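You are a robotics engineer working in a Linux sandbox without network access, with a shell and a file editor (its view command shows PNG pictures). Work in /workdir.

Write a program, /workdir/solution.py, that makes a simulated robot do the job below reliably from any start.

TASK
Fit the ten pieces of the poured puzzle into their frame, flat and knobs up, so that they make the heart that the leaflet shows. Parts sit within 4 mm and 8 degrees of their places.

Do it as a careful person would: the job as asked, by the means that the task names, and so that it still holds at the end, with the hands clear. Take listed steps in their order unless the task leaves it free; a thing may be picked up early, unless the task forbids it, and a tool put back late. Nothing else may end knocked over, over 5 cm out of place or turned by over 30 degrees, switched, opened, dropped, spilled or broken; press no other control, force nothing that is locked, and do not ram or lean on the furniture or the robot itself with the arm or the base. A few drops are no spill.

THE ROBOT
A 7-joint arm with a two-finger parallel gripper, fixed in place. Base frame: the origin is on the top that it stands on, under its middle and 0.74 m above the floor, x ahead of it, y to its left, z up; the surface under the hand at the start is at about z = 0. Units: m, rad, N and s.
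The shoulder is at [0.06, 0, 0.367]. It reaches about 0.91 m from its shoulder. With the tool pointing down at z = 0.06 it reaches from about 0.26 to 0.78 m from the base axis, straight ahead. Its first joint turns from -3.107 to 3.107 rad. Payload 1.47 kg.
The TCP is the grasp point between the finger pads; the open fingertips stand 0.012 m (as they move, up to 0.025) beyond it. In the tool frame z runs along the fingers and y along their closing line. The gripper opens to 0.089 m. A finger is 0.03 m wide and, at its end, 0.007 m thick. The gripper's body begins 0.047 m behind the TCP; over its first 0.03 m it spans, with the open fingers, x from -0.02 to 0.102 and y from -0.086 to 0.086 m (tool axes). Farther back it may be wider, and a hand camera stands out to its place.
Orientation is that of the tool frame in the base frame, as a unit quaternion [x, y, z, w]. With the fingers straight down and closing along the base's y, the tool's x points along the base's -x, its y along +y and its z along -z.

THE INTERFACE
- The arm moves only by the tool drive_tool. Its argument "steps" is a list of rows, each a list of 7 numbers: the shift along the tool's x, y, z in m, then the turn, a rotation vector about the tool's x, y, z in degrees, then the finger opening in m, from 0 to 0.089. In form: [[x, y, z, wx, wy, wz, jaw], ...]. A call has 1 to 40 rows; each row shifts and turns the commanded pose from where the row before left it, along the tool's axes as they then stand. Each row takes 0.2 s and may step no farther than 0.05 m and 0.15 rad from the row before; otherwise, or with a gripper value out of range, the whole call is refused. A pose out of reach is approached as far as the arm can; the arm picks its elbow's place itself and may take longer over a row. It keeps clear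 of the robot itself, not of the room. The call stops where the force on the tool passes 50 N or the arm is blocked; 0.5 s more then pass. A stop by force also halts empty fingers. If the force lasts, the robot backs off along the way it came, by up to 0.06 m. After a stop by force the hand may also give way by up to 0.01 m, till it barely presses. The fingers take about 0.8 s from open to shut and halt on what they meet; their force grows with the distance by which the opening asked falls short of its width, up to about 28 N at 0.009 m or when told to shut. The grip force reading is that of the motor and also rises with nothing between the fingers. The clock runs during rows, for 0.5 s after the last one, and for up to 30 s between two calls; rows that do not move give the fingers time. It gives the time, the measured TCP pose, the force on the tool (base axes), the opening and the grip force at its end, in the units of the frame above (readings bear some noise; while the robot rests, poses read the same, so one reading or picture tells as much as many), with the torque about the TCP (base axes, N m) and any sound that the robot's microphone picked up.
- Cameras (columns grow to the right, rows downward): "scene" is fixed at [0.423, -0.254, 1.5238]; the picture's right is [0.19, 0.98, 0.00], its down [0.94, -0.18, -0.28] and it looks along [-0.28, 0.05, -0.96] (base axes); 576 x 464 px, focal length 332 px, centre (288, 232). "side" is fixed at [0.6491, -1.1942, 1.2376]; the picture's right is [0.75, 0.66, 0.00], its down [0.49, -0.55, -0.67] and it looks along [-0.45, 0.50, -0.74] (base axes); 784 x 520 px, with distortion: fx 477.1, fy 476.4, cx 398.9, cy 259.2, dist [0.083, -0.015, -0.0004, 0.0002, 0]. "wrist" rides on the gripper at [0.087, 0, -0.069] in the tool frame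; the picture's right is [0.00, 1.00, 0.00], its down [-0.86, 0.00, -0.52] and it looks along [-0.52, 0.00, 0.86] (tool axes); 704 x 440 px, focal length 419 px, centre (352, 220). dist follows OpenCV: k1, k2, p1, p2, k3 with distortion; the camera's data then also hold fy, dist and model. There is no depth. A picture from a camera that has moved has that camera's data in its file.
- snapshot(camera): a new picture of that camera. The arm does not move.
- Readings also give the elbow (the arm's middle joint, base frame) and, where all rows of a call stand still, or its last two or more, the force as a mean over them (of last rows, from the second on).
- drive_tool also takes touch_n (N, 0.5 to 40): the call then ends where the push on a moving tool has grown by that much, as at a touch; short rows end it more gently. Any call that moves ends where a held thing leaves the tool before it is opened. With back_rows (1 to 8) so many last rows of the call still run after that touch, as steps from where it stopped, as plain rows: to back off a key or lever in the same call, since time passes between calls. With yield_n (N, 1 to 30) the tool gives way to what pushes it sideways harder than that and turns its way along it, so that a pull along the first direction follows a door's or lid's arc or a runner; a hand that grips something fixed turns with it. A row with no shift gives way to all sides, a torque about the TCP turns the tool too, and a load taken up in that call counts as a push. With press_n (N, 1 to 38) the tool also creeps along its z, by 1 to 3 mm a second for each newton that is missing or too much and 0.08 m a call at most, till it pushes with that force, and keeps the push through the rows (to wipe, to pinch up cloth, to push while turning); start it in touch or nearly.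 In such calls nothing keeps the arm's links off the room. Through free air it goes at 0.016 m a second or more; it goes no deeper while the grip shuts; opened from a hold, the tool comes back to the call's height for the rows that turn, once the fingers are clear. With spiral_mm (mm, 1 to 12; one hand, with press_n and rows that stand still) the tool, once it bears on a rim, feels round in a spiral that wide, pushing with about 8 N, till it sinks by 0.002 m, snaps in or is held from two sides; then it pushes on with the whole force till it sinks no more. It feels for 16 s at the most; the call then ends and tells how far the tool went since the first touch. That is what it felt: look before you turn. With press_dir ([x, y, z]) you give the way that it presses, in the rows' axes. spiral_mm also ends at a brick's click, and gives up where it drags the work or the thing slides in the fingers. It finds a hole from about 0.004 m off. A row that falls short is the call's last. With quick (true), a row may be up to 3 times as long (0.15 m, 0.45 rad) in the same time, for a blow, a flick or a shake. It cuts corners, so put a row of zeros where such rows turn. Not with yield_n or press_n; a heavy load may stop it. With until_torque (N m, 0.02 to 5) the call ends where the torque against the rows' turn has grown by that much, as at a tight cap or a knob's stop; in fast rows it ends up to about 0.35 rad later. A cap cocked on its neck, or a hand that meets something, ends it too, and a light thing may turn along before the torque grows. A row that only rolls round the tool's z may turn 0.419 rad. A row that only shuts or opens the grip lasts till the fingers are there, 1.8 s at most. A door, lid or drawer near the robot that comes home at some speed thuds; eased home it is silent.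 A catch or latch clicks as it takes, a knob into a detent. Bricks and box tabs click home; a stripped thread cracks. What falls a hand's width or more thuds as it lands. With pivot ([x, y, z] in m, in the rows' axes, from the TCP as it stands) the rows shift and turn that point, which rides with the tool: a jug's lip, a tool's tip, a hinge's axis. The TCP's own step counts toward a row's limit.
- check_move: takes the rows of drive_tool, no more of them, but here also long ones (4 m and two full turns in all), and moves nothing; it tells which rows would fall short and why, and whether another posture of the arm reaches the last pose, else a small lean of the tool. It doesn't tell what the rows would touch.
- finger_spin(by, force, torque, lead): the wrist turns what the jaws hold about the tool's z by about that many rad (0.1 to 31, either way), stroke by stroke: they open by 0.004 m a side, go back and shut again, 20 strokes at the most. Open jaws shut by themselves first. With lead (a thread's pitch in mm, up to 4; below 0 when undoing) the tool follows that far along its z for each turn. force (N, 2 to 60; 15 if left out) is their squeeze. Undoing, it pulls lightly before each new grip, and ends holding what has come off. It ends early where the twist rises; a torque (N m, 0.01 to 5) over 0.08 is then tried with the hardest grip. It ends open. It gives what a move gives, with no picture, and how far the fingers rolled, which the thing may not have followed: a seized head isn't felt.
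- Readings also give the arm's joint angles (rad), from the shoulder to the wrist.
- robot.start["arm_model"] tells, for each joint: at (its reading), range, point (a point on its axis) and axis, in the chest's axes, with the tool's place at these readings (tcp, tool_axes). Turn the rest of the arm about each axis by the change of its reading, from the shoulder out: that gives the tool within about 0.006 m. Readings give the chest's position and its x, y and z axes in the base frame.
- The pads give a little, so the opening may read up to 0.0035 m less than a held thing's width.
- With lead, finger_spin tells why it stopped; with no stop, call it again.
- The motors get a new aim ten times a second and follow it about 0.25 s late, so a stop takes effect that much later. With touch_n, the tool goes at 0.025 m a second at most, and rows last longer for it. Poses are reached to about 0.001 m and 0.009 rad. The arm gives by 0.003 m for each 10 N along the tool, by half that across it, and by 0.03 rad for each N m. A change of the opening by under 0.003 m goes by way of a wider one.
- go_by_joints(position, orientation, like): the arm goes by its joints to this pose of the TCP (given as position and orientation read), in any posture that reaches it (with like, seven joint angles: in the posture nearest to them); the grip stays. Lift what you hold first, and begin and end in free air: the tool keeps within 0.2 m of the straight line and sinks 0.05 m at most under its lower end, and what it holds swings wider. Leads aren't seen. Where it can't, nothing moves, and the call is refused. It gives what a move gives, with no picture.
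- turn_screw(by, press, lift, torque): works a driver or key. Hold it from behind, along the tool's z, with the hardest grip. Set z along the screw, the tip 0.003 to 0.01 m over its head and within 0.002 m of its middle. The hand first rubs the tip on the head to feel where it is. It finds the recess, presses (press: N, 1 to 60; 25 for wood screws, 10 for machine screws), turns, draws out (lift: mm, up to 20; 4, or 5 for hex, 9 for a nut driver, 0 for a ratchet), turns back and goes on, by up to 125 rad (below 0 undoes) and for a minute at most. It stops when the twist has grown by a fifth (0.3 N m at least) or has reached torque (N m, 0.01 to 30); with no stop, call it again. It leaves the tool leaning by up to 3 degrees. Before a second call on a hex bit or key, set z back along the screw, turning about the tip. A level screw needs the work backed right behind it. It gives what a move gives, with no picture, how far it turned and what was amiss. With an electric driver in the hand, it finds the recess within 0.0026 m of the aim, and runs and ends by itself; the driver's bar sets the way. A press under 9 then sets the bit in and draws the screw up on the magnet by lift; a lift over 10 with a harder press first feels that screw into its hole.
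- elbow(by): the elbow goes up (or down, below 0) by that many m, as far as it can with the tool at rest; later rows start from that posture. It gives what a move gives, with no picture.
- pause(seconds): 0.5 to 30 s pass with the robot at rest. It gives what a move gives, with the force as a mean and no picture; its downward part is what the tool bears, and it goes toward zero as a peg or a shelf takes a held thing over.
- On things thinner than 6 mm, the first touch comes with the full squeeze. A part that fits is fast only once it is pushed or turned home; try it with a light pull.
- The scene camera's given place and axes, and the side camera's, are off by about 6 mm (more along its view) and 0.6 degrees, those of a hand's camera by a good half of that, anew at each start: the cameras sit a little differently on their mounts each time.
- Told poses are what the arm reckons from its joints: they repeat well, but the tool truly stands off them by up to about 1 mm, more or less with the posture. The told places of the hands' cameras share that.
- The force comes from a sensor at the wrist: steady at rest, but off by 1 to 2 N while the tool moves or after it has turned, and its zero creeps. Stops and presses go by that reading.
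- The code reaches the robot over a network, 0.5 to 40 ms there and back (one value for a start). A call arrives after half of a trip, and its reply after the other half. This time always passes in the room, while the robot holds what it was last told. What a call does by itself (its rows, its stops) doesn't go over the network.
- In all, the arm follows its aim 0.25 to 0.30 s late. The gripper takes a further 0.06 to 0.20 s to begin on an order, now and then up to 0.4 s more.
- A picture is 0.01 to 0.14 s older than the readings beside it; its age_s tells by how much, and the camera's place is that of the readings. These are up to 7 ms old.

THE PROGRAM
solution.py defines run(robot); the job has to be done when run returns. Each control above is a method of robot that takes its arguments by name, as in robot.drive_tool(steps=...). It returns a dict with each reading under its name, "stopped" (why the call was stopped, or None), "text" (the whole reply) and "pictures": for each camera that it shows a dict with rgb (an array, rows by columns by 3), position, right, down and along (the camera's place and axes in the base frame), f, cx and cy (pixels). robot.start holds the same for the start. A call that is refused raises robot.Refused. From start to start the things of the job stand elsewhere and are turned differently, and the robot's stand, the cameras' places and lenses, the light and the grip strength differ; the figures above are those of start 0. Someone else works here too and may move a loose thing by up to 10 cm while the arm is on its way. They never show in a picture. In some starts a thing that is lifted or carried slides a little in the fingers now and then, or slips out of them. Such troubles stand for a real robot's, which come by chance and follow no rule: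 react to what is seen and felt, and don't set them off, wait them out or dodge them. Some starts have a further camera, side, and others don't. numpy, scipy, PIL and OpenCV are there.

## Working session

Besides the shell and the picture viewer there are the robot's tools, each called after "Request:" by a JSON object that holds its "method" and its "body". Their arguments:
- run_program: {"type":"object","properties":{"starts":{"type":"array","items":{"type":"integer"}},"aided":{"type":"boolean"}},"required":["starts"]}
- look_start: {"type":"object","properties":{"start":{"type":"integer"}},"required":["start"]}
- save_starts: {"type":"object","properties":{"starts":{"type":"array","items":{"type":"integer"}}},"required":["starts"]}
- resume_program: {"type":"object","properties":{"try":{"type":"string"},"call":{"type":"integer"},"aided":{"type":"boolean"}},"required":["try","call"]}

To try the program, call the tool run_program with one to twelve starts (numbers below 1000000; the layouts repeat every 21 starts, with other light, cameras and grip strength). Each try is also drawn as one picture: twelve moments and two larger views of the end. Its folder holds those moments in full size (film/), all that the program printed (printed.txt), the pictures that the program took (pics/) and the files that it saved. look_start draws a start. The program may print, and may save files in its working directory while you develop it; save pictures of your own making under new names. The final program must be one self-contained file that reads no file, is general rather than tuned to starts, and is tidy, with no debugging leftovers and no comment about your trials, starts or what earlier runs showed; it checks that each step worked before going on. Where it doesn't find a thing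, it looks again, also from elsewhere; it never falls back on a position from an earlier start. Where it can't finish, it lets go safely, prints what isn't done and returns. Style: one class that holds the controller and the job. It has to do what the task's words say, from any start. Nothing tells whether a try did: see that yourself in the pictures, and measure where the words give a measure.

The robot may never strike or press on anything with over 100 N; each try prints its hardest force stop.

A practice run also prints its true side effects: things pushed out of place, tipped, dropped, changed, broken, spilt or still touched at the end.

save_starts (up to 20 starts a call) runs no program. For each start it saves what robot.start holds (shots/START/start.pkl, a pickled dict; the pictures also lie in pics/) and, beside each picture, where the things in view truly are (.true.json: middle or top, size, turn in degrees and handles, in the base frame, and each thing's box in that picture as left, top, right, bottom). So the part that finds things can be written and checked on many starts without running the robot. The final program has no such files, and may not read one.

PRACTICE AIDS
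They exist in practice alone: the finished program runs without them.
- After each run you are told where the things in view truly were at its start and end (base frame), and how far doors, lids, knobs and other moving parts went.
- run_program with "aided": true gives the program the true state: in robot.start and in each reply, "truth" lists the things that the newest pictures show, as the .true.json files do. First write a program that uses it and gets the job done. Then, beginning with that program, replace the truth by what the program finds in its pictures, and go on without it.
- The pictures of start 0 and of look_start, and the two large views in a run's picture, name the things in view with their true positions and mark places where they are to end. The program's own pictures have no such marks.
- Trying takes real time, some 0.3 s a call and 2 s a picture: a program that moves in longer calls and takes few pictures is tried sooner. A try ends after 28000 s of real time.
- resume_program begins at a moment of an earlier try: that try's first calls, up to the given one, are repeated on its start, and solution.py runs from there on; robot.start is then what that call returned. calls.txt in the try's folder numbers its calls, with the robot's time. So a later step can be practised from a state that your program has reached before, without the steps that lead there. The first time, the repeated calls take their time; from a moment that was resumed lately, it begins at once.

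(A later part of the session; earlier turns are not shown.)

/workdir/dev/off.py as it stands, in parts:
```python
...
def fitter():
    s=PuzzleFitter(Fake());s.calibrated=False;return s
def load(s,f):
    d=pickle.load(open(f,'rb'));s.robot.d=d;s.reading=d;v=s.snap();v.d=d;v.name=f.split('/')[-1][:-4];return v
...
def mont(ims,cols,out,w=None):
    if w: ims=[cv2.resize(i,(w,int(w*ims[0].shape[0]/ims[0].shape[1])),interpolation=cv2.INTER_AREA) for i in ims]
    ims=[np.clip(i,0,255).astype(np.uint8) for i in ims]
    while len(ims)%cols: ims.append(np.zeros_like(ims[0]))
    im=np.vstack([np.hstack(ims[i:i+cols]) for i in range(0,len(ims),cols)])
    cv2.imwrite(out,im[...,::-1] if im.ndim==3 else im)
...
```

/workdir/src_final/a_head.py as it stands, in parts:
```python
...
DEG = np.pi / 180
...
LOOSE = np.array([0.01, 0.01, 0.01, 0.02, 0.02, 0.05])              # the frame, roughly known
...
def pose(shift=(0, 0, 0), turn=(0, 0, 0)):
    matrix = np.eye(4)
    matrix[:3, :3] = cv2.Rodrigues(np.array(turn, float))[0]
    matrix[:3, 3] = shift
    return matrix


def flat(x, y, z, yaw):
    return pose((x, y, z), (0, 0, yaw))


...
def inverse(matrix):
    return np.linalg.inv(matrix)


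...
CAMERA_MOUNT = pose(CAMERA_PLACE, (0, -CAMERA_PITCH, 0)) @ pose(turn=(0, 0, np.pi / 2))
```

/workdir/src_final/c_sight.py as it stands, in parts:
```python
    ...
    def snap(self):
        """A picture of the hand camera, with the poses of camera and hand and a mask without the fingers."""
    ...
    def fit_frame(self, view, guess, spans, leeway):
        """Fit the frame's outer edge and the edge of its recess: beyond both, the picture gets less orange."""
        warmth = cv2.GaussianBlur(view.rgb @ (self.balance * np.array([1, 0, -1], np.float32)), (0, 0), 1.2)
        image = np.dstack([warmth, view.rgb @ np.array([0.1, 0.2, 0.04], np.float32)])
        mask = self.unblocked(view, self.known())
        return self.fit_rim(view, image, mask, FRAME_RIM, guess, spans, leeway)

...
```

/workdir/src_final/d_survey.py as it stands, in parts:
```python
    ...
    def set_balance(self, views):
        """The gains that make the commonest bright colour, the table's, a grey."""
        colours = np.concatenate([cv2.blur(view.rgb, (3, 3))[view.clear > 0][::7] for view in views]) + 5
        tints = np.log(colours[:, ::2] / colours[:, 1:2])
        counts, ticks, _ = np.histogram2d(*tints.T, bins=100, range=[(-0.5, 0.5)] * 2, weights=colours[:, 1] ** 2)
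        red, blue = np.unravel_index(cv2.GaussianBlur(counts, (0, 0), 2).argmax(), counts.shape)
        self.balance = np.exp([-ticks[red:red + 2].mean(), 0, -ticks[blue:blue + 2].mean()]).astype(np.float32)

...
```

View /workdir/runs/025_start224/film.png

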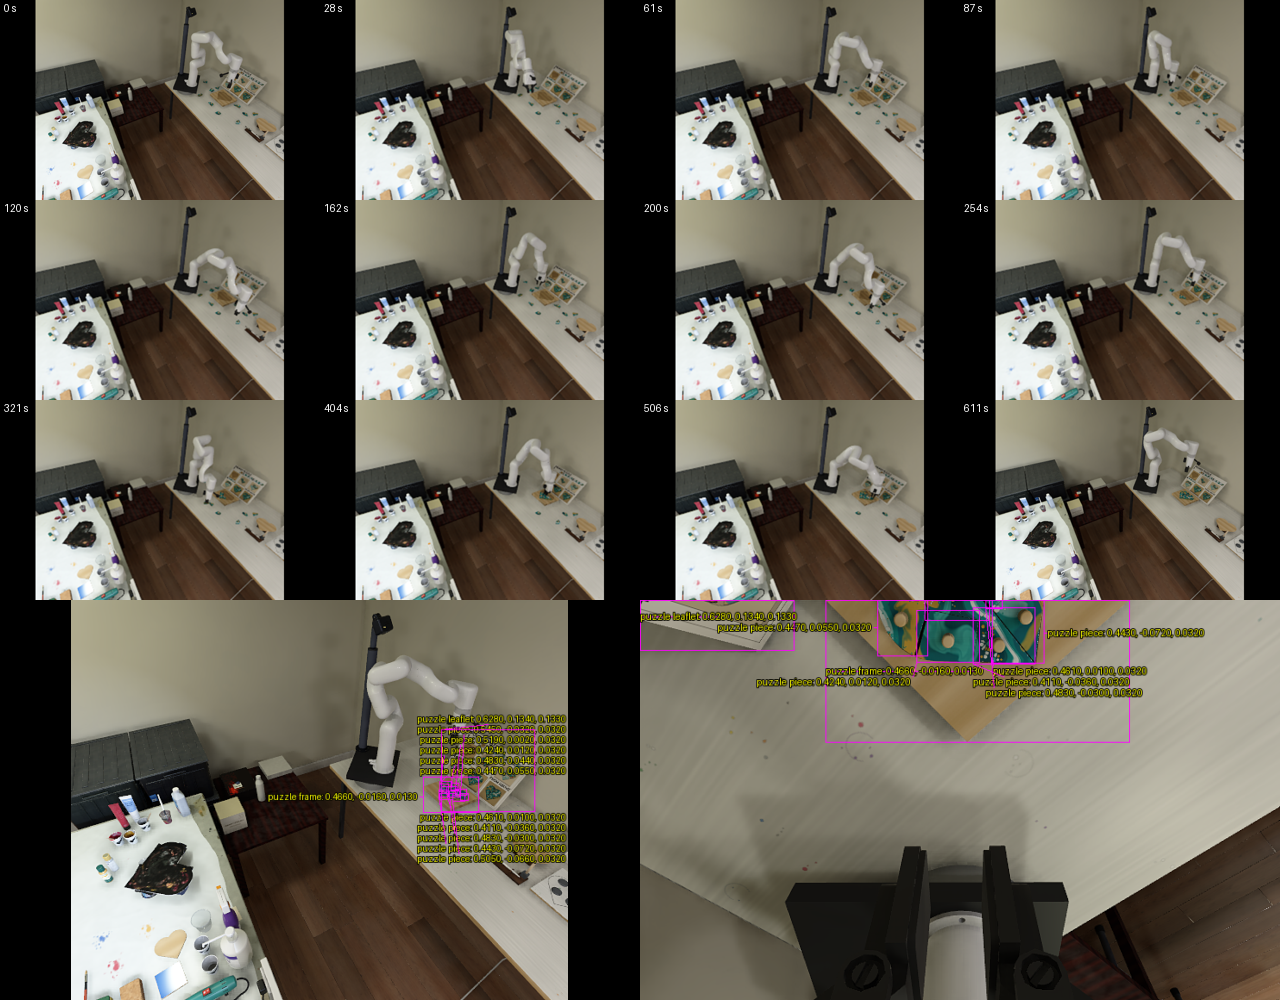

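```bash
cd /workdir && ls runs/025_start224/pics | sed -n 5,10p; cat runs/025_start224/pics/$(ls runs/025_start224/pics | grep wrist.json | sed -n 3p) | tr -d ' \n' | cut -c1-500; echo; cat > dev/pics.py <<'EOF'
exec(open('/workdir/dev/off.py').read())
import json
def pics(r):
    for f in sorted(glob.glob(f'/workdir/runs/{r}/pics/*_wrist.json')):
        d=json.load(open(f));d['file']=f[:-5]+'.png';d['n']=int(f.split('/')[-1][:3]);yield d
def rgb(d): return cv2.imread(d['file'])[...,::-1]
def mk(s,d):
    d=dict(d,rgb=rgb(d));s.robot.d={'pic':d}
    told=pose(d['position'],Rotation.from_matrix(np.array([d['right'],d['down'],d['along']]).T).as_rotvec())
    s.reading={'position':(told@inverse(CAMERA_MOUNT))[:3,3],'opening':.02};return s.snap()
EOF
cat > /tmp/a.py <<'EOF'
exec(open('/workdir/dev/pics.py').read())
s=fitter();D=list(pics('025_start224'));s.set_balance([mk(s,d) for d in D[1:10]])
for d in D:
    v=mk(s,d);a,b=[s.fit_frame(v,flat(*p,.026,-47*DEG),(10,6,3,2),LOOSE/2) for p in((.444,-.037),(.466,-.016))]
    if max(a.score,b.score)>.6: f=max(a,b,key=lambda f:f.score);print(d['n'],(f.pose[:2,3]*1e3).round(),'hand',(v.hand[:3,3]*1e3).round())
    if d['n']>42: break
EOF
python3 /tmp/a.py
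```

```text
000_wrist.json
000_wrist.png
008_wrist.json
008_wrist.png
010_wrist.json
010_wrist.png
{"position":[0.3236,0.3776,0.4711],"right":[0.8189,-0.5738,-0.0004],"down":[-0.5551,-0.7919,-0.2544],"along":[0.1456,0.2086,-0.9671],"f":418.9,"cx":352.0,"cy":220.0,"age_s":0.039}

0 [448. -38.] hand [ 422. -189.  309.]
13 [446. -38.] hand [493. 117. 361.]
16 [443. -39.] hand [ 468. -189.  360.]
25 [441. -30.] hand [  92. -357.  360.]
28 [440. -33.] hand [ 314. -254.  360.]
32 [440. -36.] hand [419. -31. 360.]
35 [443. -39.] hand [355. 207. 360.]
39 [446. -39.] hand [153. 349. 360.]
43 [439. -35.] hand [470. -41. 212.]
```

```bash
cd /workdir && cat > /tmp/a.py <<'EOF'
exec(open('/workdir/dev/pics.py').read())
s=fitter();D=list(pics('025_start224'));s.set_balance([mk(s,d) for d in D[1:10]])
for d in D:
    if not 42<d['n']<112: continue
    v=mk(s,d);a,b=[s.fit_frame(v,flat(*p,.026,-47*DEG),(10,6,3,2),LOOSE/2) for p in((.444,-.037),(.466,-.016))]
    f=max(a,b,key=lambda f:f.score);print(d['n'],(f.pose[:2,3]*1e3).round() if f.score>.6 else '-','hand',(v.hand[:3,3]*1e3).round())
EOF
python3 /tmp/a.py
```

```text
43 [439. -35.] hand [470. -41. 212.]
47 [443. -43.] hand [445. -12. 212.]
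50 [446. -31.] hand [440. -66. 212.]
53 [448. -41.] hand [420. -23. 212.]
57 [446. -36.] hand [272.  65. 113.]
60 [438. -35.] hand [ 562. -118.  113.]
63 [438. -54.] hand [341. 129. 113.]
66 - hand [198. 200. 113.]
70 [442. -33.] hand [ 284. -155.  113.]
73 - hand [ 553. -349.  113.]
75 [435. -30.] hand [ 631. -217.  113.]
79 - hand [ 654. -270.  114.]
83 [440. -29.] hand [ 365. -272.  112.]
85 - hand [ 721. -209.  113.]
88 - hand [208. -43. 118.]
92 [466. -23.] hand [378. 149.  75.]
96 - hand [378. 149.  36.]
100 [468.  -8.] hand [399. -59.  94.]
102 [458. -18.] hand [ 521. -219.   94.]
110 [460. -14.] hand [472. -40. 212.]
```

```bash
cd /workdir && sed -n 82,93p runs/025_start224/calls.txt; cp solution.py /tmp/final.py; cat > solution.py <<'EOF'
def run(robot):
    print({k: robot.start.get(k) for k in ("clock", "position", "contact_force", "stopped", "elbow")})
EOF
```

```text
82 183.4 s drive_tool
83 185.6 s drive_tool
84 186.9 s drive_tool
85 188.5 s drive_tool
86 191.2 s drive_tool
87 192.3 s go_by_joints
88 192.4 s snapshot
89 195.1 s drive_tool
90 196.1 s go_by_joints
91 196.1 s snapshot
92 199.6 s drive_tool
93 199.6 s snapshot
```

Request:
{"method": "resume_program", "body": {"try": "025_start224", "call": 89}}

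```text
start 224: the program ran to its end; ended at 195 s after 0 calls; force stops 0; side effects: none; picture: runs/026_start224/film.png
truly, at the start (base frame, m): puzzle frame middle [0.444, -0.037, 0.013], turned -47.0 degrees; puzzle piece middle [0.766, -0.204, 0.012], turned 149.0 degrees; puzzle piece middle [0.673, -0.231, 0.012], turned 150.0 degrees; puzzle piece middle [0.324, -0.176, 0.012], turned -143.0 degrees; puzzle piece middle [0.386, 0.144, 0.012], turned 118.0 degrees; puzzle piece middle [0.31, 0.078, 0.012], turned -69.0 degrees; puzzle piece middle [0.219, 0.237, 0.012], turned 91.0 degrees; puzzle piece middle [0.598, -0.136, 0.012], turned -76.0 degrees; puzzle piece middle [0.399, -0.301, 0.012], turned 142.0 degrees; puzzle piece middle [0.185, -0.06, 0.012], turned -1.0 degrees; puzzle piece middle [0.588, -0.373, 0.012], turned 115.0 degrees; puzzle leaflet middle [0.628, 0.134, 0.133], turned -45.0 degrees
truly, at the end (base frame, m): puzzle frame middle [0.466, -0.016, 0.013], turned -47.0 degrees; puzzle piece middle [0.766, -0.204, 0.012], turned 149.0 degrees; puzzle piece middle [0.673, -0.231, 0.012], turned 150.0 degrees; puzzle piece middle [0.324, -0.176, 0.012], turned -143.0 degrees; puzzle piece middle [0.516, -0.228, 0.012], turned 19.0 degrees; puzzle piece middle [0.31, 0.078, 0.012], turned -69.0 degrees; puzzle piece middle [0.219, 0.237, 0.012], turned 91.0 degrees; puzzle piece middle [0.598, -0.136, 0.012], turned -76.0 degrees; puzzle piece middle [0.399, -0.301, 0.012], turned 142.0 degrees; puzzle piece middle [0.185, -0.06, 0.012], turned -1.0 degrees; puzzle piece middle [0.588, -0.373, 0.012], turned 115.0 degrees; puzzle leaflet middle [0.628, 0.134, 0.133], turned -45.0 degrees
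{'clock': 195.1, 'position': [0.4937, -0.0173, 0.2118], 'contact_force': [0.2, 0.0, -0.1], 'stopped': None, 'elbow': [0.1279, 0.0012, 0.6569]}
```

```bash
cd /workdir && paste <(grep snapshot runs/025_start224/calls.txt) <(ls runs/025_start224/pics | grep wrist.png | tail -n +2) | sed -n 23,29p; sed -n 62,73p runs/025_start224/calls.txt | tr '\n' ';'
```

```text
62 131.3 s snapshot	079_wrist.png
65 140.7 s snapshot	083_wrist.png
67 146.4 s snapshot	085_wrist.png
69 153.2 s snapshot	088_wrist.png
72 162.3 s snapshot	092_wrist.png
76 166.1 s snapshot	096_wrist.png
79 176.3 s snapshot	100_wrist.png
62 131.3 s snapshot;63 139.4 s drive_tool;64 140.7 s go_by_joints;65 140.7 s snapshot;66 146.4 s drive_tool;67 146.4 s snapshot;68 153.1 s drive_tool;69 153.2 s snapshot;70 160.9 s drive_tool;71 162.3 s go_by_joints;72 162.3 s snapshot;73 163.2 s drive_tool;
```

Request:
{"method": "resume_program", "body": {"try": "025_start224", "call": 69}}

```text
start 224: the program ran to its end; ended at 153 s after 0 calls; force stops 0; side effects: none; picture: runs/027_start224/film.png
truly, at the start (base frame, m): puzzle frame middle [0.444, -0.037, 0.013], turned -47.0 degrees; puzzle piece middle [0.766, -0.204, 0.012], turned 149.0 degrees; puzzle piece middle [0.673, -0.231, 0.012], turned 150.0 degrees; puzzle piece middle [0.324, -0.176, 0.012], turned -143.0 degrees; puzzle piece middle [0.386, 0.144, 0.012], turned 118.0 degrees; puzzle piece middle [0.31, 0.078, 0.012], turned -69.0 degrees; puzzle piece middle [0.219, 0.237, 0.012], turned 91.0 degrees; puzzle piece middle [0.598, -0.136, 0.012], turned -76.0 degrees; puzzle piece middle [0.399, -0.301, 0.012], turned 142.0 degrees; puzzle piece middle [0.185, -0.06, 0.012], turned -1.0 degrees; puzzle piece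 middle [0.588, -0.373, 0.012], turned 115.0 degrees; puzzle leaflet middle [0.628, 0.134, 0.133], turned -45.0 degrees
truly, at the end (base frame, m): puzzle frame middle [0.444, -0.037, 0.013], turned -47.0 degrees; puzzle piece middle [0.766, -0.204, 0.012], turned 149.0 degrees; puzzle piece middle [0.673, -0.231, 0.012], turned 150.0 degrees; puzzle piece middle [0.324, -0.176, 0.012], turned -143.0 degrees; puzzle piece middle [0.386, 0.144, 0.012], turned 118.0 degrees; puzzle piece middle [0.31, 0.078, 0.012], turned -69.0 degrees; puzzle piece middle [0.219, 0.237, 0.012], turned 91.0 degrees; puzzle piece middle [0.598, -0.136, 0.012], turned -76.0 degrees; puzzle piece middle [0.399, -0.301, 0.012], turned 142.0 degrees; puzzle piece middle [0.185, -0.06, 0.012], turned -1.0 degrees; puzzle piece middle [0.588, -0.373, 0.012], turned 115.0 degrees; puzzle leaflet middle [0.628, 0.134, 0.133], turned -45.0 degrees
{'clock': 153.2, 'position': [0.208, -0.0438, 0.1185], 'contact_force': [-0.2, 0.1, -0.3], 'stopped': None, 'elbow': [0.08, -0.001, 0.6642]}
```

Request:
{"method": "resume_program", "body": {"try": "025_start224", "call": 70}}

```text
start 224: the program ran to its end; ended at 161 s after 0 calls; force stops 0; side effects: none; picture: runs/028_start224/film.png
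truly, at the start (base frame, m): puzzle frame middle [0.444, -0.037, 0.013], turned -47.0 degrees; puzzle piece middle [0.766, -0.204, 0.012], turned 149.0 degrees; puzzle piece middle [0.673, -0.231, 0.012], turned 150.0 degrees; puzzle piece middle [0.324, -0.176, 0.012], turned -143.0 degrees; puzzle piece middle [0.386, 0.144, 0.012], turned 118.0 degrees; puzzle piece middle [0.31, 0.078, 0.012], turned -69.0 degrees; puzzle piece middle [0.219, 0.237, 0.012], turned 91.0 degrees; puzzle piece middle [0.598, -0.136, 0.012], turned -76.0 degrees; puzzle piece middle [0.399, -0.301, 0.012], turned 142.0 degrees; puzzle piece middle [0.185, -0.06, 0.012], turned -1.0 degrees; puzzle piece middle [0.588, -0.373, 0.012], turned 115.0 degrees; puzzle leaflet middle [0.628, 0.134, 0.133], turned -45.0 degrees
truly, at the end (base frame, m): puzzle frame middle [0.466, -0.016, 0.013], turned -47.0 degrees; puzzle piece middle [0.766, -0.204, 0.012], turned 149.0 degrees; puzzle piece middle [0.673, -0.231, 0.012], turned 150.0 degrees; puzzle piece middle [0.324, -0.176, 0.012], turned -143.0 degrees; puzzle piece middle [0.386, 0.144, 0.012], turned 118.0 degrees; puzzle piece middle [0.31, 0.078, 0.012], turned -69.0 degrees; puzzle piece middle [0.219, 0.237, 0.012], turned 91.0 degrees; puzzle piece middle [0.598, -0.136, 0.012], turned -76.0 degrees; puzzle piece middle [0.399, -0.301, 0.012], turned 142.0 degrees; puzzle piece middle [0.185, -0.06, 0.012], turned -1.0 degrees; puzzle piece middle [0.588, -0.373, 0.012], turned 115.0 degrees; puzzle leaflet middle [0.628, 0.134, 0.133], turned -45.0 degrees
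{'clock': 160.9, 'position': [0.3779, 0.1489, 0.0747], 'contact_force': [-0.6, 0.1, 0.0], 'stopped': None, 'elbow': [0.1909, 0.0072, 0.6339]}
```

```bash
cd /workdir && cp /tmp/final.py solution.py && md5sum solution.py
```

```text
0b3b32a8f62487a03d69c707d6469c7d  solution.py
```

```bash
cd /workdir && cat > dev/ends.py <<'EOF'
exec(open('/workdir/dev/pics.py').read())
ims=[]
for r in sorted(glob.glob(f'/workdir/runs/{sys.argv[1]}_*'),key=lambda r:int(r.split('start')[-1])):
    r=r.split('/')[-1];D=list(pics(r));H=[]
    for d in D:
        told=pose(d['position'],Rotation.from_matrix(np.array([d['right'],d['down'],d['along']]).T).as_rotvec());H.append(((told@inverse(CAMERA_MOUNT))[:3,3]*1e3).round().astype(int))
    print(r,'grips',sum(h[2]<62 for h in H),'surveys',sum(h[2]>350 for h in H[1:]),[(D[i]['n'],[int(h[2]) for h in H[i-2:i+2]]) for i in range(16,len(H)) if 222<H[i][2]<240])
    ims.append(lab(rgb(D[-1])[:340,150:554],r.split('start')[-1]))
mont(ims,4,'/workdir/v/ends.png',380)
EOF
python3 dev/ends.py 025
```

```text
025_start224 grips 13 surveys 11 []
025_start234 grips 12 surveys 11 []
025_start235 grips 12 surveys 11 [(230, [213, 78, 232, 110])]
025_start236 grips 12 surveys 11 []
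025_start237 grips 13 surveys 11 []
025_start238 grips 11 surveys 11 []
025_start239 grips 11 surveys 11 []
025_start240 grips 11 surveys 11 []
025_start241 grips 12 surveys 11 []
025_start4711 grips 11 surveys 11 []
025_start90210 grips 13 surveys 11 [(127, [75, 34, 231, 144]), (328, [211, 75, 231, 124])]
025_start555555 grips 10 surveys 11 []
```

View /workdir/v/ends.png

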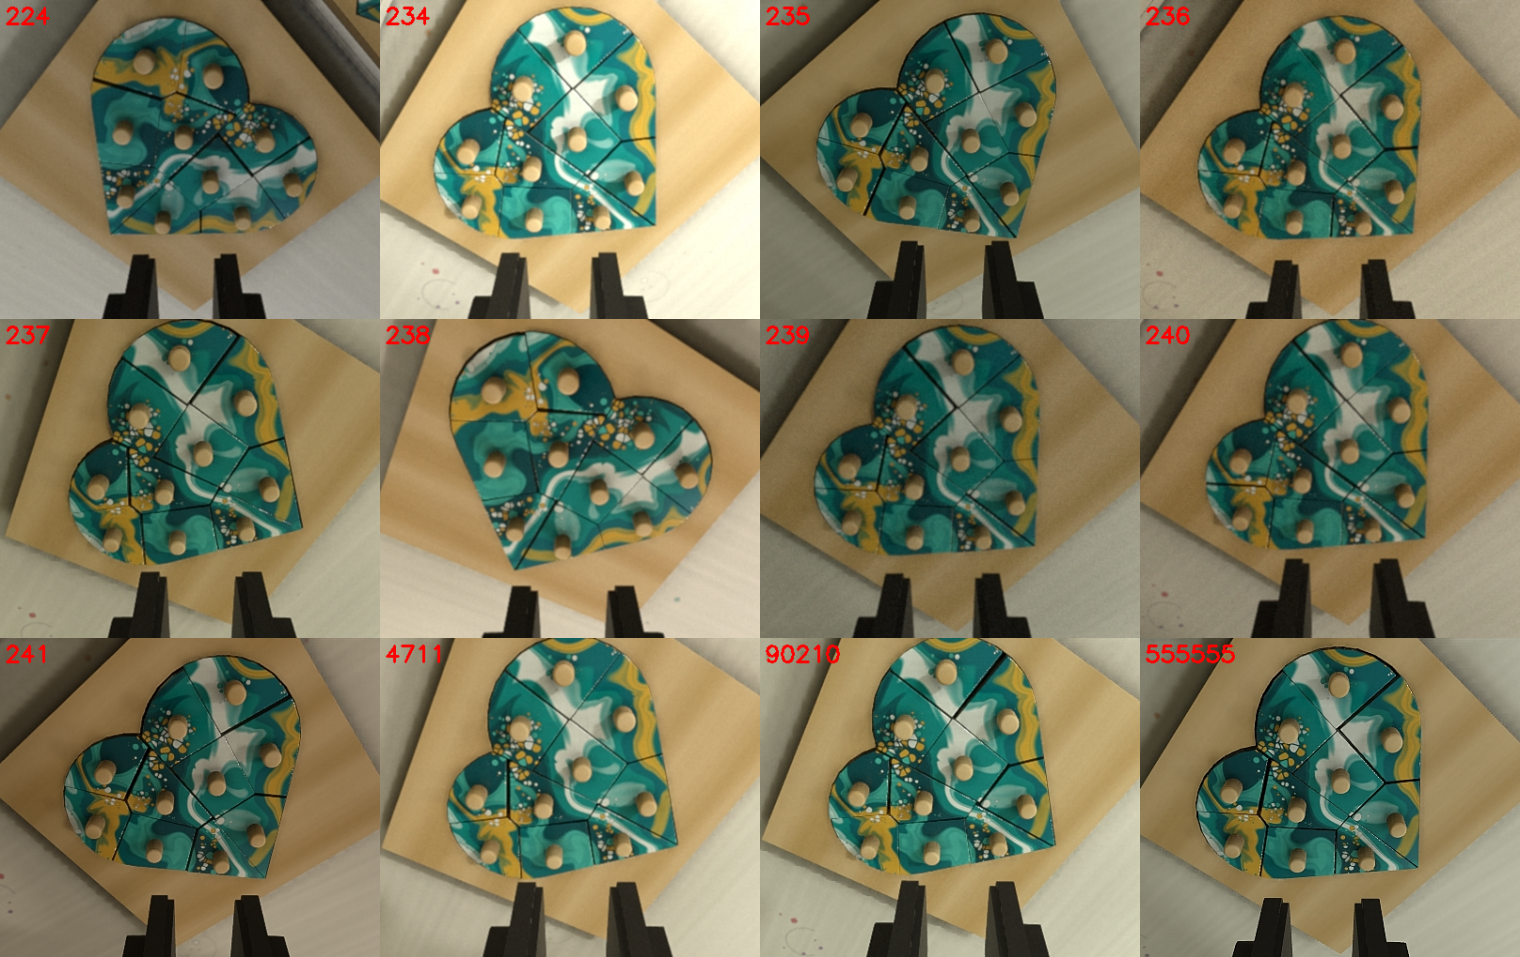

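```bash
cd /workdir && cat > dev/ev.py <<'EOF'
exec(open('/workdir/dev/pics.py').read())
ims=[]
for a in sys.argv[1:]:
    r,n=a.split(':');D=list(pics(r));i=[d['n'] for d in D].index(int(n))
    ims+=[lab(rgb(d),f"{r.split('start')[-1]}:{d['n']}") for d in D[i-1:i+1]]
mont(ims,4 if len(ims)>6 else 2,'/workdir/v/ev.png',400)
EOF
python3 dev/ev.py 025_start235:230 025_start90210:127 025_start90210:328; md5sum solution.py
```

```text
0b3b32a8f62487a03d69c707d6469c7d  solution.py
```

View /workdir/v/ev.png

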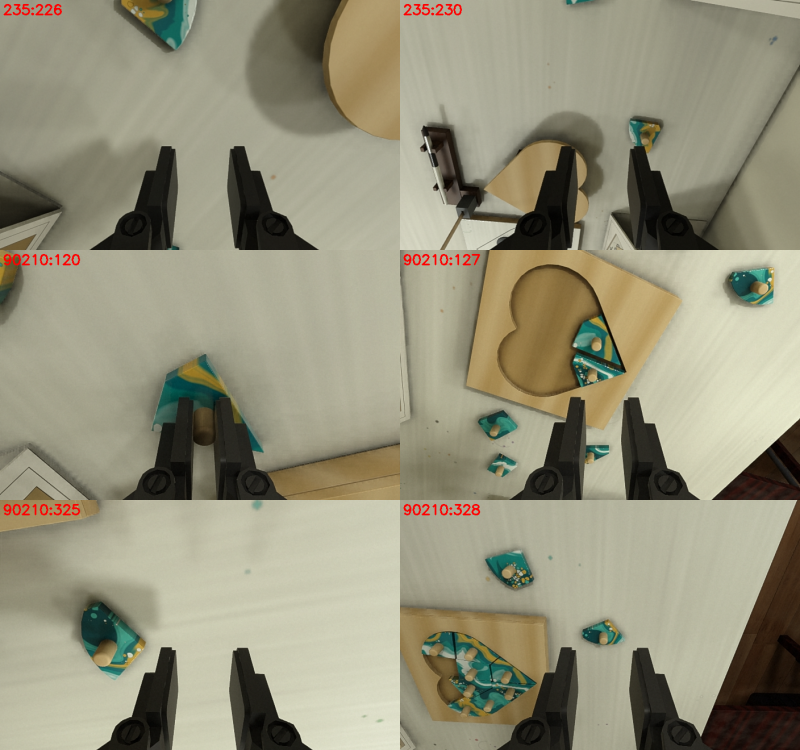

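Request:
{"method": "run_program", "body": {"starts": [1001,20002,31337,42424,77777,123456,271828,314159,654321,700001,888888,999983]}}

```text
start 1001: the program ran to its end; ended at 505 s after 295 calls; force stops 0; side effects: none; picture: runs/029_start1001/film.png
truly, at the start (base frame, m): puzzle frame middle [0.444, -0.037, 0.013], turned -47.0 degrees; puzzle piece middle [0.766, -0.204, 0.012], turned 149.0 degrees; puzzle piece middle [0.673, -0.231, 0.012], turned 150.0 degrees; puzzle piece middle [0.324, -0.176, 0.012], turned -143.0 degrees; puzzle piece middle [0.386, 0.144, 0.012], turned 118.0 degrees; puzzle piece middle [0.31, 0.078, 0.012], turned -69.0 degrees; puzzle piece middle [0.219, 0.237, 0.012], turned 91.0 degrees; puzzle piece middle [0.598, -0.136, 0.012], turned -76.0 degrees; puzzle piece middle [0.399, -0.301, 0.012], turned 142.0 degrees; puzzle piece middle [0.185, -0.06, 0.012], turned -1.0 degrees; puzzle piece middle [0.588, -0.373, 0.012], turned 115.0 degrees
truly, at the end (base frame, m): puzzle frame middle [0.444, -0.037, 0.013], turned -47.0 degrees; puzzle piece middle [0.424, 0.033, 0.032], turned -47.0 degrees; puzzle piece middle [0.461, 0.023, 0.032], turned -47.0 degrees; puzzle piece middle [0.441, -0.011, 0.032], turned -46.0 degrees; puzzle piece middle [0.39, -0.057, 0.032], turned -47.0 degrees; puzzle piece middle [0.403, -0.008, 0.032], turned -47.0 degrees; puzzle piece middle [0.463, -0.05, 0.032], turned -47.0 degrees; puzzle piece middle [0.422, -0.093, 0.032], turned -47.0 degrees; puzzle piece middle [0.498, -0.021, 0.032], turned -47.0 degrees; puzzle piece middle [0.483, -0.086, 0.032], turned -47.0 degrees; puzzle piece middle [0.523, -0.054, 0.032], turned -47.0 degrees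; puzzle leaflet middle [0.628, 0.134, 0.133], turned -45.0 degrees
All ten pieces lie in their places.

start 20002: the program ran to its end; ended at 484 s after 299 calls; force stops 0; side effects: none; picture: runs/029_start20002/film.png
truly, at the start (base frame, m): puzzle frame middle [0.413, 0.074, 0.013], turned -39.0 degrees; puzzle piece middle [0.713, -0.119, 0.012], turned -33.0 degrees; puzzle piece middle [0.536, -0.098, 0.012], turned 74.0 degrees; puzzle piece middle [0.174, 0.055, 0.012], turned 6.0 degrees; puzzle piece middle [0.198, 0.311, 0.012], turned 64.0 degrees; puzzle piece middle [0.308, -0.076, 0.012], turned 29.0 degrees; puzzle piece middle [0.199, 0.161, 0.012], turned 54.0 degrees; puzzle piece middle [0.651, -0.054, 0.012], turned -100.0 degrees; puzzle piece middle [0.443, -0.255, 0.012], turned -81.0 degrees; puzzle piece middle [0.282, 0.196, 0.012], turned 25.0 degrees; puzzle piece middle [0.384, -0.141, 0.012], turned 44.0 degrees
truly, at the end (base frame, m): puzzle frame middle [0.413, 0.074, 0.013], turned -39.0 degrees; puzzle piece middle [0.384, 0.141, 0.032], turned -40.0 degrees; puzzle piece middle [0.422, 0.136, 0.032], turned -40.0 degrees; puzzle piece middle [0.404, 0.098, 0.032], turned -39.0 degrees; puzzle piece middle [0.36, 0.046, 0.032], turned -39.0 degrees; puzzle piece middle [0.367, 0.096, 0.032], turned -39.0 degrees; puzzle piece middle [0.431, 0.064, 0.032], turned -39.0 degrees; puzzle piece middle [0.397, 0.015, 0.032], turned -40.0 degrees; puzzle piece middle [0.463, 0.097, 0.032], turned -39.0 degrees; puzzle piece middle [0.456, 0.029, 0.032], turned -39.0 degrees; puzzle piece middle [0.493, 0.069, 0.032], turned -40.0 degrees; puzzle leaflet middle [0.636, 0.201, 0.133], turned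 -46.0 degrees
All ten pieces lie in their places.

start 31337: the program ran to its end; ended at 528 s after 319 calls; force stops 0; side effects: none; picture: runs/029_start31337/film.png
truly, at the start (base frame, m): puzzle frame middle [0.394, 0.343, 0.013], turned 3.0 degrees; puzzle piece middle [0.742, 0.402, 0.012], turned -13.0 degrees; puzzle piece middle [0.568, 0.346, 0.012], turned -147.0 degrees; puzzle piece middle [0.265, 0.142, 0.012], turned 42.0 degrees; puzzle piece middle [0.208, 0.401, 0.012], turned -80.0 degrees; puzzle piece middle [0.407, 0.165, 0.012], turned -113.0 degrees; puzzle piece middle [0.089, 0.356, 0.012], turned 135.0 degrees; puzzle piece middle [0.741, 0.142, 0.012], turned 6.0 degrees; puzzle piece middle [0.624, 0.259, 0.012], turned 98.0 degrees; puzzle piece middle [0.094, 0.492, 0.012], turned -163.0 degrees; puzzle piece middle [0.658, 0.408, 0.012], turned 86.0 degrees
truly, at the end (base frame, m): puzzle frame middle [0.394, 0.343, 0.013], turned 3.0 degrees; puzzle piece middle [0.329, 0.371, 0.032], turned 3.0 degrees; puzzle piece middle [0.359, 0.394, 0.032], turned 3.0 degrees; puzzle piece middle [0.372, 0.356, 0.032], turned 5.0 degrees; puzzle piece middle [0.374, 0.287, 0.032], turned 3.0 degrees; puzzle piece middle [0.346, 0.328, 0.032], turned 3.0 degrees; puzzle piece middle [0.415, 0.349, 0.032], turned 4.0 degrees; puzzle piece middle [0.423, 0.289, 0.032], turned 4.0 degrees; puzzle piece middle [0.416, 0.395, 0.032], turned 3.0 degrees; puzzle piece middle [0.457, 0.341, 0.032], turned 3.0 degrees; puzzle piece middle [0.457, 0.394, 0.032], turned 3.0 degrees
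All ten pieces lie in their places.

start 42424: the program ran to its end; ended at 539 s after 312 calls; force stops 0; side effects: none; picture: runs/029_start42424/film.png
truly, at the start (base frame, m): puzzle frame middle [0.3, 0.325, 0.013], turned 0.0 degrees; puzzle piece middle [0.632, 0.443, 0.012], turned 151.0 degrees; puzzle piece middle [0.577, 0.109, 0.012], turned -31.0 degrees; puzzle piece middle [0.173, 0.135, 0.012], turned 48.0 degrees; puzzle piece middle [0.117, 0.282, 0.012], turned -139.0 degrees; puzzle piece middle [-0.067, 0.335, 0.012], turned 174.0 degrees; puzzle piece middle [0.017, 0.501, 0.012], turned 149.0 degrees; puzzle piece middle [0.517, 0.292, 0.012], turned -36.0 degrees; puzzle piece middle [0.497, 0.202, 0.012], turned -11.0 degrees; puzzle piece middle [0.362, 0.126, 0.012], turned 16.0 degrees; puzzle piece middle [0.507, 0.407, 0.012], turned -156.0 degrees; puzzle leaflet middle [0.3, 0.589, 0.133], turned 0.0 degrees
truly, at the end (base frame, m): puzzle frame middle [0.3, 0.325, 0.013], turned 0.0 degrees; puzzle piece middle [0.235, 0.358, 0.032], turned 0.0 degrees; puzzle piece middle [0.267, 0.378, 0.032], turned 0.0 degrees; puzzle piece middle [0.278, 0.339, 0.032], turned 1.0 degrees; puzzle piece middle [0.277, 0.271, 0.032], turned 0.0 degrees; puzzle piece middle [0.25, 0.313, 0.032], turned 0.0 degrees; puzzle piece middle [0.322, 0.33, 0.032], turned 1.0 degrees; puzzle piece middle [0.326, 0.271, 0.032], turned 0.0 degrees; puzzle piece middle [0.323, 0.376, 0.032], turned 0.0 degrees; puzzle piece middle [0.363, 0.319, 0.032], turned 0.0 degrees; puzzle piece middle [0.367, 0.371, 0.032], turned 0.0 degrees
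All ten pieces lie in their places.

start 77777: the program ran to its end; ended at 518 s after 298 calls; force stops 0; side effects: none; picture: runs/029_start77777/film.png
truly, at the start (base frame, m): puzzle frame middle [0.444, -0.037, 0.013], turned -47.0 degrees; puzzle piece middle [0.766, -0.204, 0.012], turned 149.0 degrees; puzzle piece middle [0.673, -0.231, 0.012], turned 150.0 degrees; puzzle piece middle [0.324, -0.176, 0.012], turned -143.0 degrees; puzzle piece middle [0.386, 0.144, 0.012], turned 118.0 degrees; puzzle piece middle [0.31, 0.078, 0.012], turned -69.0 degrees; puzzle piece middle [0.219, 0.237, 0.012], turned 91.0 degrees; puzzle piece middle [0.598, -0.136, 0.012], turned -76.0 degrees; puzzle piece middle [0.399, -0.301, 0.012], turned 142.0 degrees; puzzle piece middle [0.185, -0.06, 0.012], turned -1.0 degrees; puzzle piece middle [0.588, -0.373, 0.012], turned 115.0 degrees; puzzle leaflet middle [0.628, 0.134, 0.133], turned -45.0 degrees
truly, at the end (base frame, m): puzzle frame middle [0.444, -0.037, 0.013], turned -47.0 degrees; puzzle piece middle [0.425, 0.034, 0.032], turned -46.0 degrees; puzzle piece middle [0.461, 0.023, 0.032], turned -47.0 degrees; puzzle piece middle [0.44, -0.012, 0.032], turned -46.0 degrees; puzzle piece middle [0.39, -0.057, 0.032], turned -47.0 degrees; puzzle piece middle [0.403, -0.008, 0.032], turned -47.0 degrees; puzzle piece middle [0.462, -0.049, 0.032], turned -46.0 degrees; puzzle piece middle [0.422, -0.093, 0.032], turned -47.0 degrees; puzzle piece middle [0.497, -0.019, 0.032], turned -46.0 degrees; puzzle piece middle [0.483, -0.087, 0.032], turned -47.0 degrees; puzzle piece middle [0.523, -0.055, 0.032], turned -47.0 degrees; puzzle leaflet middle [0.628, 0.134, 0.133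], turned -45.0 degrees
All ten pieces lie in their places.

start 123456: the program ran to its end; ended at 539 s after 333 calls; force stops 0; side effects: none; picture: runs/029_start123456/film.png
truly, at the start (base frame, m): puzzle frame middle [0.59, -0.136, 0.013], turned -55.0 degrees; puzzle piece middle [0.766, -0.36, 0.012], turned -20.0 degrees; puzzle piece middle [0.613, -0.37, 0.012], turned -120.0 degrees; puzzle piece middle [0.3, 0.092, 0.012], turned 58.0 degrees; puzzle piece middle [0.528, 0.064, 0.012], turned -37.0 degrees; puzzle piece middle [0.444, -0.012, 0.012], turned -72.0 degrees; puzzle piece middle [0.406, 0.131, 0.012], turned 22.0 degrees; puzzle piece middle [0.809, -0.23, 0.012], turned -74.0 degrees; puzzle piece middle [0.477, -0.384, 0.012], turned 166.0 degrees; puzzle piece middle [0.333, -0.095, 0.012], turned 5.0 degrees; puzzle piece middle [0.559, -0.482, 0.012], turned -116.0 degrees; puzzle leaflet middle [0.739, 0.094, 0.133], turned -45.0 degrees
truly, at the end (base frame, m): puzzle frame middle [0.549, -0.181, 0.013], turned -56.0 degrees; puzzle piece middle [0.54, -0.108, 0.032], turned -57.0 degrees; puzzle piece middle [0.575, -0.124, 0.032], turned -55.0 degrees; puzzle piece middle [0.549, -0.154, 0.032], turned -55.0 degrees; puzzle piece middle [0.492, -0.192, 0.032], turned -56.0 degrees; puzzle piece middle [0.512, -0.146, 0.032], turned -56.0 degrees; puzzle piece middle [0.565, -0.196, 0.032], turned -56.0 degrees; puzzle piece middle [0.518, -0.232, 0.032], turned -56.0 degrees; puzzle piece middle [0.603, -0.173, 0.032], turned -56.0 degrees; puzzle piece middle [0.578, -0.236, 0.032], turned -56.0 degrees; puzzle piece middle [0.623, -0.211, 0.032], turned -57.0 degrees
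All ten pieces lie in their places.

start 271828: the program ran to its end; ended at 555 s after 339 calls; force stops 0; side effects: none; picture: runs/029_start271828/film.png
truly, at the start (base frame, m): puzzle frame middle [0.3, 0.325, 0.013], turned 0.0 degrees; puzzle piece middle [0.632, 0.443, 0.012], turned 151.0 degrees; puzzle piece middle [0.577, 0.109, 0.012], turned -31.0 degrees; puzzle piece middle [0.173, 0.135, 0.012], turned 48.0 degrees; puzzle piece middle [0.117, 0.282, 0.012], turned -139.0 degrees; puzzle piece middle [-0.067, 0.335, 0.012], turned 174.0 degrees; puzzle piece middle [0.017, 0.501, 0.012], turned 149.0 degrees; puzzle piece middle [0.517, 0.292, 0.012], turned -36.0 degrees; puzzle piece middle [0.497, 0.202, 0.012], turned -11.0 degrees; puzzle piece middle [0.362, 0.126, 0.012], turned 16.0 degrees; puzzle piece middle [0.507, 0.407, 0.012], turned -156.0 degrees; puzzle leaflet middle [0.3, 0.589, 0.133], turned 0.0 degrees
truly, at the end (base frame, m): puzzle frame middle [0.3, 0.325, 0.013], turned 0.0 degrees; puzzle piece middle [0.235, 0.358, 0.032], turned 0.0 degrees; puzzle piece middle [0.267, 0.378, 0.032], turned 0.0 degrees; puzzle piece middle [0.278, 0.339, 0.032], turned 1.0 degrees; puzzle piece middle [0.278, 0.27, 0.032], turned 1.0 degrees; puzzle piece middle [0.251, 0.313, 0.032], turned 0.0 degrees; puzzle piece middle [0.321, 0.329, 0.032], turned 1.0 degrees; puzzle piece middle [0.326, 0.27, 0.032], turned 0.0 degrees; puzzle piece middle [0.324, 0.375, 0.032], turned 0.0 degrees; puzzle piece middle [0.363, 0.319, 0.032], turned 0.0 degrees; puzzle piece middle [0.366, 0.37, 0.032], turned 0.0 degrees
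All ten pieces lie in their places.

start 314159: the program ran to its end; ended at 518 s after 319 calls; force stops 0; side effects: none; picture: runs/029_start314159/film.png
truly, at the start (base frame, m): puzzle frame middle [0.336, 0.318, 0.013], turned -3.0 degrees; puzzle piece middle [0.686, 0.439, 0.012], turned 30.0 degrees; puzzle piece middle [0.504, 0.295, 0.012], turned 163.0 degrees; puzzle piece middle [0.228, 0.134, 0.012], turned 17.0 degrees; puzzle piece middle [0.163, 0.444, 0.012], turned -93.0 degrees; puzzle piece middle [0.46, 0.119, 0.012], turned 125.0 degrees; puzzle piece middle [-0.009, 0.417, 0.012], turned 34.0 degrees; puzzle piece middle [0.584, 0.427, 0.012], turned 5.0 degrees; puzzle piece middle [0.605, 0.315, 0.012], turned 72.0 degrees; puzzle piece middle [0.097, 0.344, 0.012], turned 50.0 degrees; puzzle piece middle [0.591, 0.191, 0.012], turned 148.0 degrees; puzzle leaflet middle [0.285, 0.586, 0.133], turned -1.0 degrees
truly, at the end (base frame, m): puzzle frame middle [0.336, 0.318, 0.013], turned -3.0 degrees; puzzle piece middle [0.273, 0.355, 0.032], turned -4.0 degrees; puzzle piece middle [0.306, 0.372, 0.032], turned -4.0 degrees; puzzle piece middle [0.315, 0.334, 0.032], turned -2.0 degrees; puzzle piece middle [0.311, 0.264, 0.032], turned -3.0 degrees; puzzle piece middle [0.286, 0.309, 0.032], turned -3.0 degrees; puzzle piece middle [0.358, 0.322, 0.032], turned -2.0 degrees; puzzle piece middle [0.359, 0.262, 0.032], turned -2.0 degrees; puzzle piece middle [0.362, 0.368, 0.032], turned -3.0 degrees; puzzle piece middle [0.398, 0.309, 0.032], turned -2.0 degrees; puzzle piece middle [0.404, 0.362, 0.032], turned -2.0 degrees
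All ten pieces lie in their places.

start 654321: the program ran to its end; ended at 508 s after 299 calls; force stops 0; side effects: none; picture: runs/029_start654321/film.png
truly, at the start (base frame, m): puzzle frame middle [0.393, -0.053, 0.013], turned -48.0 degrees; puzzle piece middle [0.458, -0.243, 0.012], turned 138.0 degrees; puzzle piece middle [0.602, -0.156, 0.012], turned -60.0 degrees; puzzle piece middle [0.219, -0.136, 0.012], turned -133.0 degrees; puzzle piece middle [0.276, 0.063, 0.012], turned 137.0 degrees; puzzle piece middle [0.24, 0.136, 0.012], turned -134.0 degrees; puzzle piece middle [0.278, 0.253, 0.012], turned 12.0 degrees; puzzle piece middle [0.415, -0.38, 0.012], turned -29.0 degrees; puzzle piece middle [0.319, -0.346, 0.012], turned 16.0 degrees; puzzle piece middle [0.204, 0.006, 0.012], turned 19.0 degrees; puzzle piece middle [0.626, -0.297, 0.012], turned -85.0 degrees
truly, at the end (base frame, m): puzzle frame middle [0.393, -0.053, 0.013], turned -48.0 degrees; puzzle piece middle [0.374, 0.018, 0.032], turned -47.0 degrees; puzzle piece middle [0.41, 0.007, 0.032], turned -48.0 degrees; puzzle piece middle [0.389, -0.027, 0.032], turned -48.0 degrees; puzzle piece middle [0.338, -0.072, 0.032], turned -48.0 degrees; puzzle piece middle [0.351, -0.024, 0.032], turned -48.0 degrees; puzzle piece middle [0.411, -0.066, 0.032], turned -48.0 degrees; puzzle piece middle [0.37, -0.109, 0.032], turned -48.0 degrees; puzzle piece middle [0.447, -0.038, 0.032], turned -48.0 degrees; puzzle piece middle [0.43, -0.104, 0.032], turned -48.0 degrees; puzzle piece middle [0.471, -0.073, 0.032], turned -48.0 degrees; puzzle leaflet middle [0.578, 0.1, 0.133], turned -45.0 degrees
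All ten pieces lie in their places.

start 700001: the program ran to its end; ended at 509 s after 291 calls; force stops 0; side effects: none; picture: runs/029_start700001/film.png
truly, at the start (base frame, m): puzzle frame middle [0.424, 0.002, 0.013], turned -40.0 degrees; puzzle piece middle [0.742, -0.143, 0.012], turned 143.0 degrees; puzzle piece middle [0.493, -0.205, 0.012], turned -119.0 degrees; puzzle piece middle [0.297, -0.15, 0.012], turned -12.0 degrees; puzzle piece middle [0.261, 0.296, 0.012], turned -106.0 degrees; puzzle piece middle [0.225, 0.085, 0.012], turned -81.0 degrees; puzzle piece middle [0.375, 0.325, 0.012], turned -113.0 degrees; puzzle piece middle [0.656, -0.049, 0.012], turned -77.0 degrees; puzzle piece middle [0.415, -0.288, 0.012], turned 149.0 degrees; puzzle piece middle [0.312, 0.204, 0.012], turned 14.0 degrees; puzzle piece middle [0.657, -0.215, 0.012], turned 128.0 degrees; puzzle leaflet middle [0.628, 0.204, 0.133], turned -45.0 degrees
truly, at the end (base frame, m): puzzle frame middle [0.424, 0.002, 0.013], turned -40.0 degrees; puzzle piece middle [0.395, 0.069, 0.032], turned -39.0 degrees; puzzle piece middle [0.433, 0.063, 0.032], turned -39.0 degrees; puzzle piece middle [0.417, 0.027, 0.032], turned -39.0 degrees; puzzle piece middle [0.372, -0.025, 0.032], turned -40.0 degrees; puzzle piece middle [0.38, 0.024, 0.032], turned -39.0 degrees; puzzle piece middle [0.444, -0.008, 0.032], turned -40.0 degrees; puzzle piece middle [0.409, -0.057, 0.032], turned -40.0 degrees; puzzle piece middle [0.475, 0.025, 0.032], turned -39.0 degrees; puzzle piece middle [0.468, -0.043, 0.032], turned -39.0 degrees; puzzle piece middle [0.505, -0.006, 0.032], turned -40.0 degrees; puzzle leaflet middle [0.628, 0.204,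 0.133], turned -45.0 degrees
All ten pieces lie in their places.

start 888888: the program ran to its end; ended at 429 s after 261 calls; force stops 0; side effects: none; picture: runs/029_start888888/film.png
truly, at the start (base frame, m): puzzle frame middle [0.473, 0.008, 0.013], turned -38.0 degrees; puzzle piece middle [0.762, -0.084, 0.012], turned 124.0 degrees; puzzle piece middle [0.524, -0.37, 0.012], turned -170.0 degrees; puzzle piece middle [0.306, 0.126, 0.012], turned 7.0 degrees; puzzle piece middle [0.345, 0.239, 0.012], turned -146.0 degrees; puzzle piece middle [0.334, -0.173, 0.012], turned -92.0 degrees; puzzle piece middle [0.302, 0.363, 0.012], turned 39.0 degrees; puzzle piece middle [0.68, -0.228, 0.012], turned 155.0 degrees; puzzle piece middle [0.582, -0.177, 0.012], turned -57.0 degrees; puzzle piece middle [0.202, 0.169, 0.012], turned -4.0 degrees; puzzle piece middle [0.446, -0.29, 0.012], turned -15.0 degrees; puzzle leaflet middle [0.623, 0.21, 0.133], turned -45.0 degrees
truly, at the end (base frame, m): puzzle frame middle [0.473, 0.008, 0.013], turned -38.0 degrees; puzzle piece middle [0.442, 0.074, 0.032], turned -37.0 degrees; puzzle piece middle [0.48, 0.069, 0.032], turned -37.0 degrees; puzzle piece middle [0.464, 0.032, 0.032], turned -37.0 degrees; puzzle piece middle [0.422, -0.021, 0.032], turned -37.0 degrees; puzzle piece middle [0.427, 0.029, 0.032], turned -38.0 degrees; puzzle piece middle [0.492, -0.002, 0.032], turned -38.0 degrees; puzzle piece middle [0.459, -0.052, 0.032], turned -38.0 degrees; puzzle piece middle [0.523, 0.034, 0.032], turned -37.0 degrees; puzzle piece middle [0.518, -0.035, 0.032], turned -38.0 degrees; puzzle piece middle [0.553, 0.005, 0.032], turned -37.0 degrees; puzzle leaflet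 middle [0.623, 0.21, 0.133], turned -45.0 degrees
All ten pieces lie in their places.

start 999983: the program ran to its end; ended at 509 s after 310 calls; force stops 0; side effects: none; picture: runs/029_start999983/film.png
truly, at the start (base frame, m): puzzle frame middle [0.394, 0.343, 0.013], turned 3.0 degrees; puzzle piece middle [0.742, 0.402, 0.012], turned -13.0 degrees; puzzle piece middle [0.568, 0.346, 0.012], turned -147.0 degrees; puzzle piece middle [0.265, 0.142, 0.012], turned 42.0 degrees; puzzle piece middle [0.208, 0.401, 0.012], turned -80.0 degrees; puzzle piece middle [0.407, 0.165, 0.012], turned -113.0 degrees; puzzle piece middle [0.089, 0.356, 0.012], turned 135.0 degrees; puzzle piece middle [0.741, 0.142, 0.012], turned 6.0 degrees; puzzle piece middle [0.624, 0.259, 0.012], turned 98.0 degrees; puzzle piece middle [0.094, 0.492, 0.012], turned -163.0 degrees; puzzle piece middle [0.658, 0.408, 0.012], turned 86.0 degrees; puzzle leaflet middle [0.414, 0.583, 0.133], turned -1.0 degrees
truly, at the end (base frame, m): puzzle frame middle [0.394, 0.343, 0.013], turned 3.0 degrees; puzzle piece middle [0.328, 0.371, 0.032], turned 3.0 degrees; puzzle piece middle [0.358, 0.393, 0.032], turned 3.0 degrees; puzzle piece middle [0.371, 0.355, 0.032], turned 3.0 degrees; puzzle piece middle [0.374, 0.287, 0.032], turned 3.0 degrees; puzzle piece middle [0.345, 0.328, 0.032], turned 3.0 degrees; puzzle piece middle [0.414, 0.349, 0.032], turned 4.0 degrees; puzzle piece middle [0.422, 0.29, 0.032], turned 3.0 degrees; puzzle piece middle [0.414, 0.395, 0.032], turned 3.0 degrees; puzzle piece middle [0.457, 0.34, 0.032], turned 3.0 degrees; puzzle piece middle [0.456, 0.394, 0.032], turned 4.0 degrees
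All ten pieces lie in their places.
```

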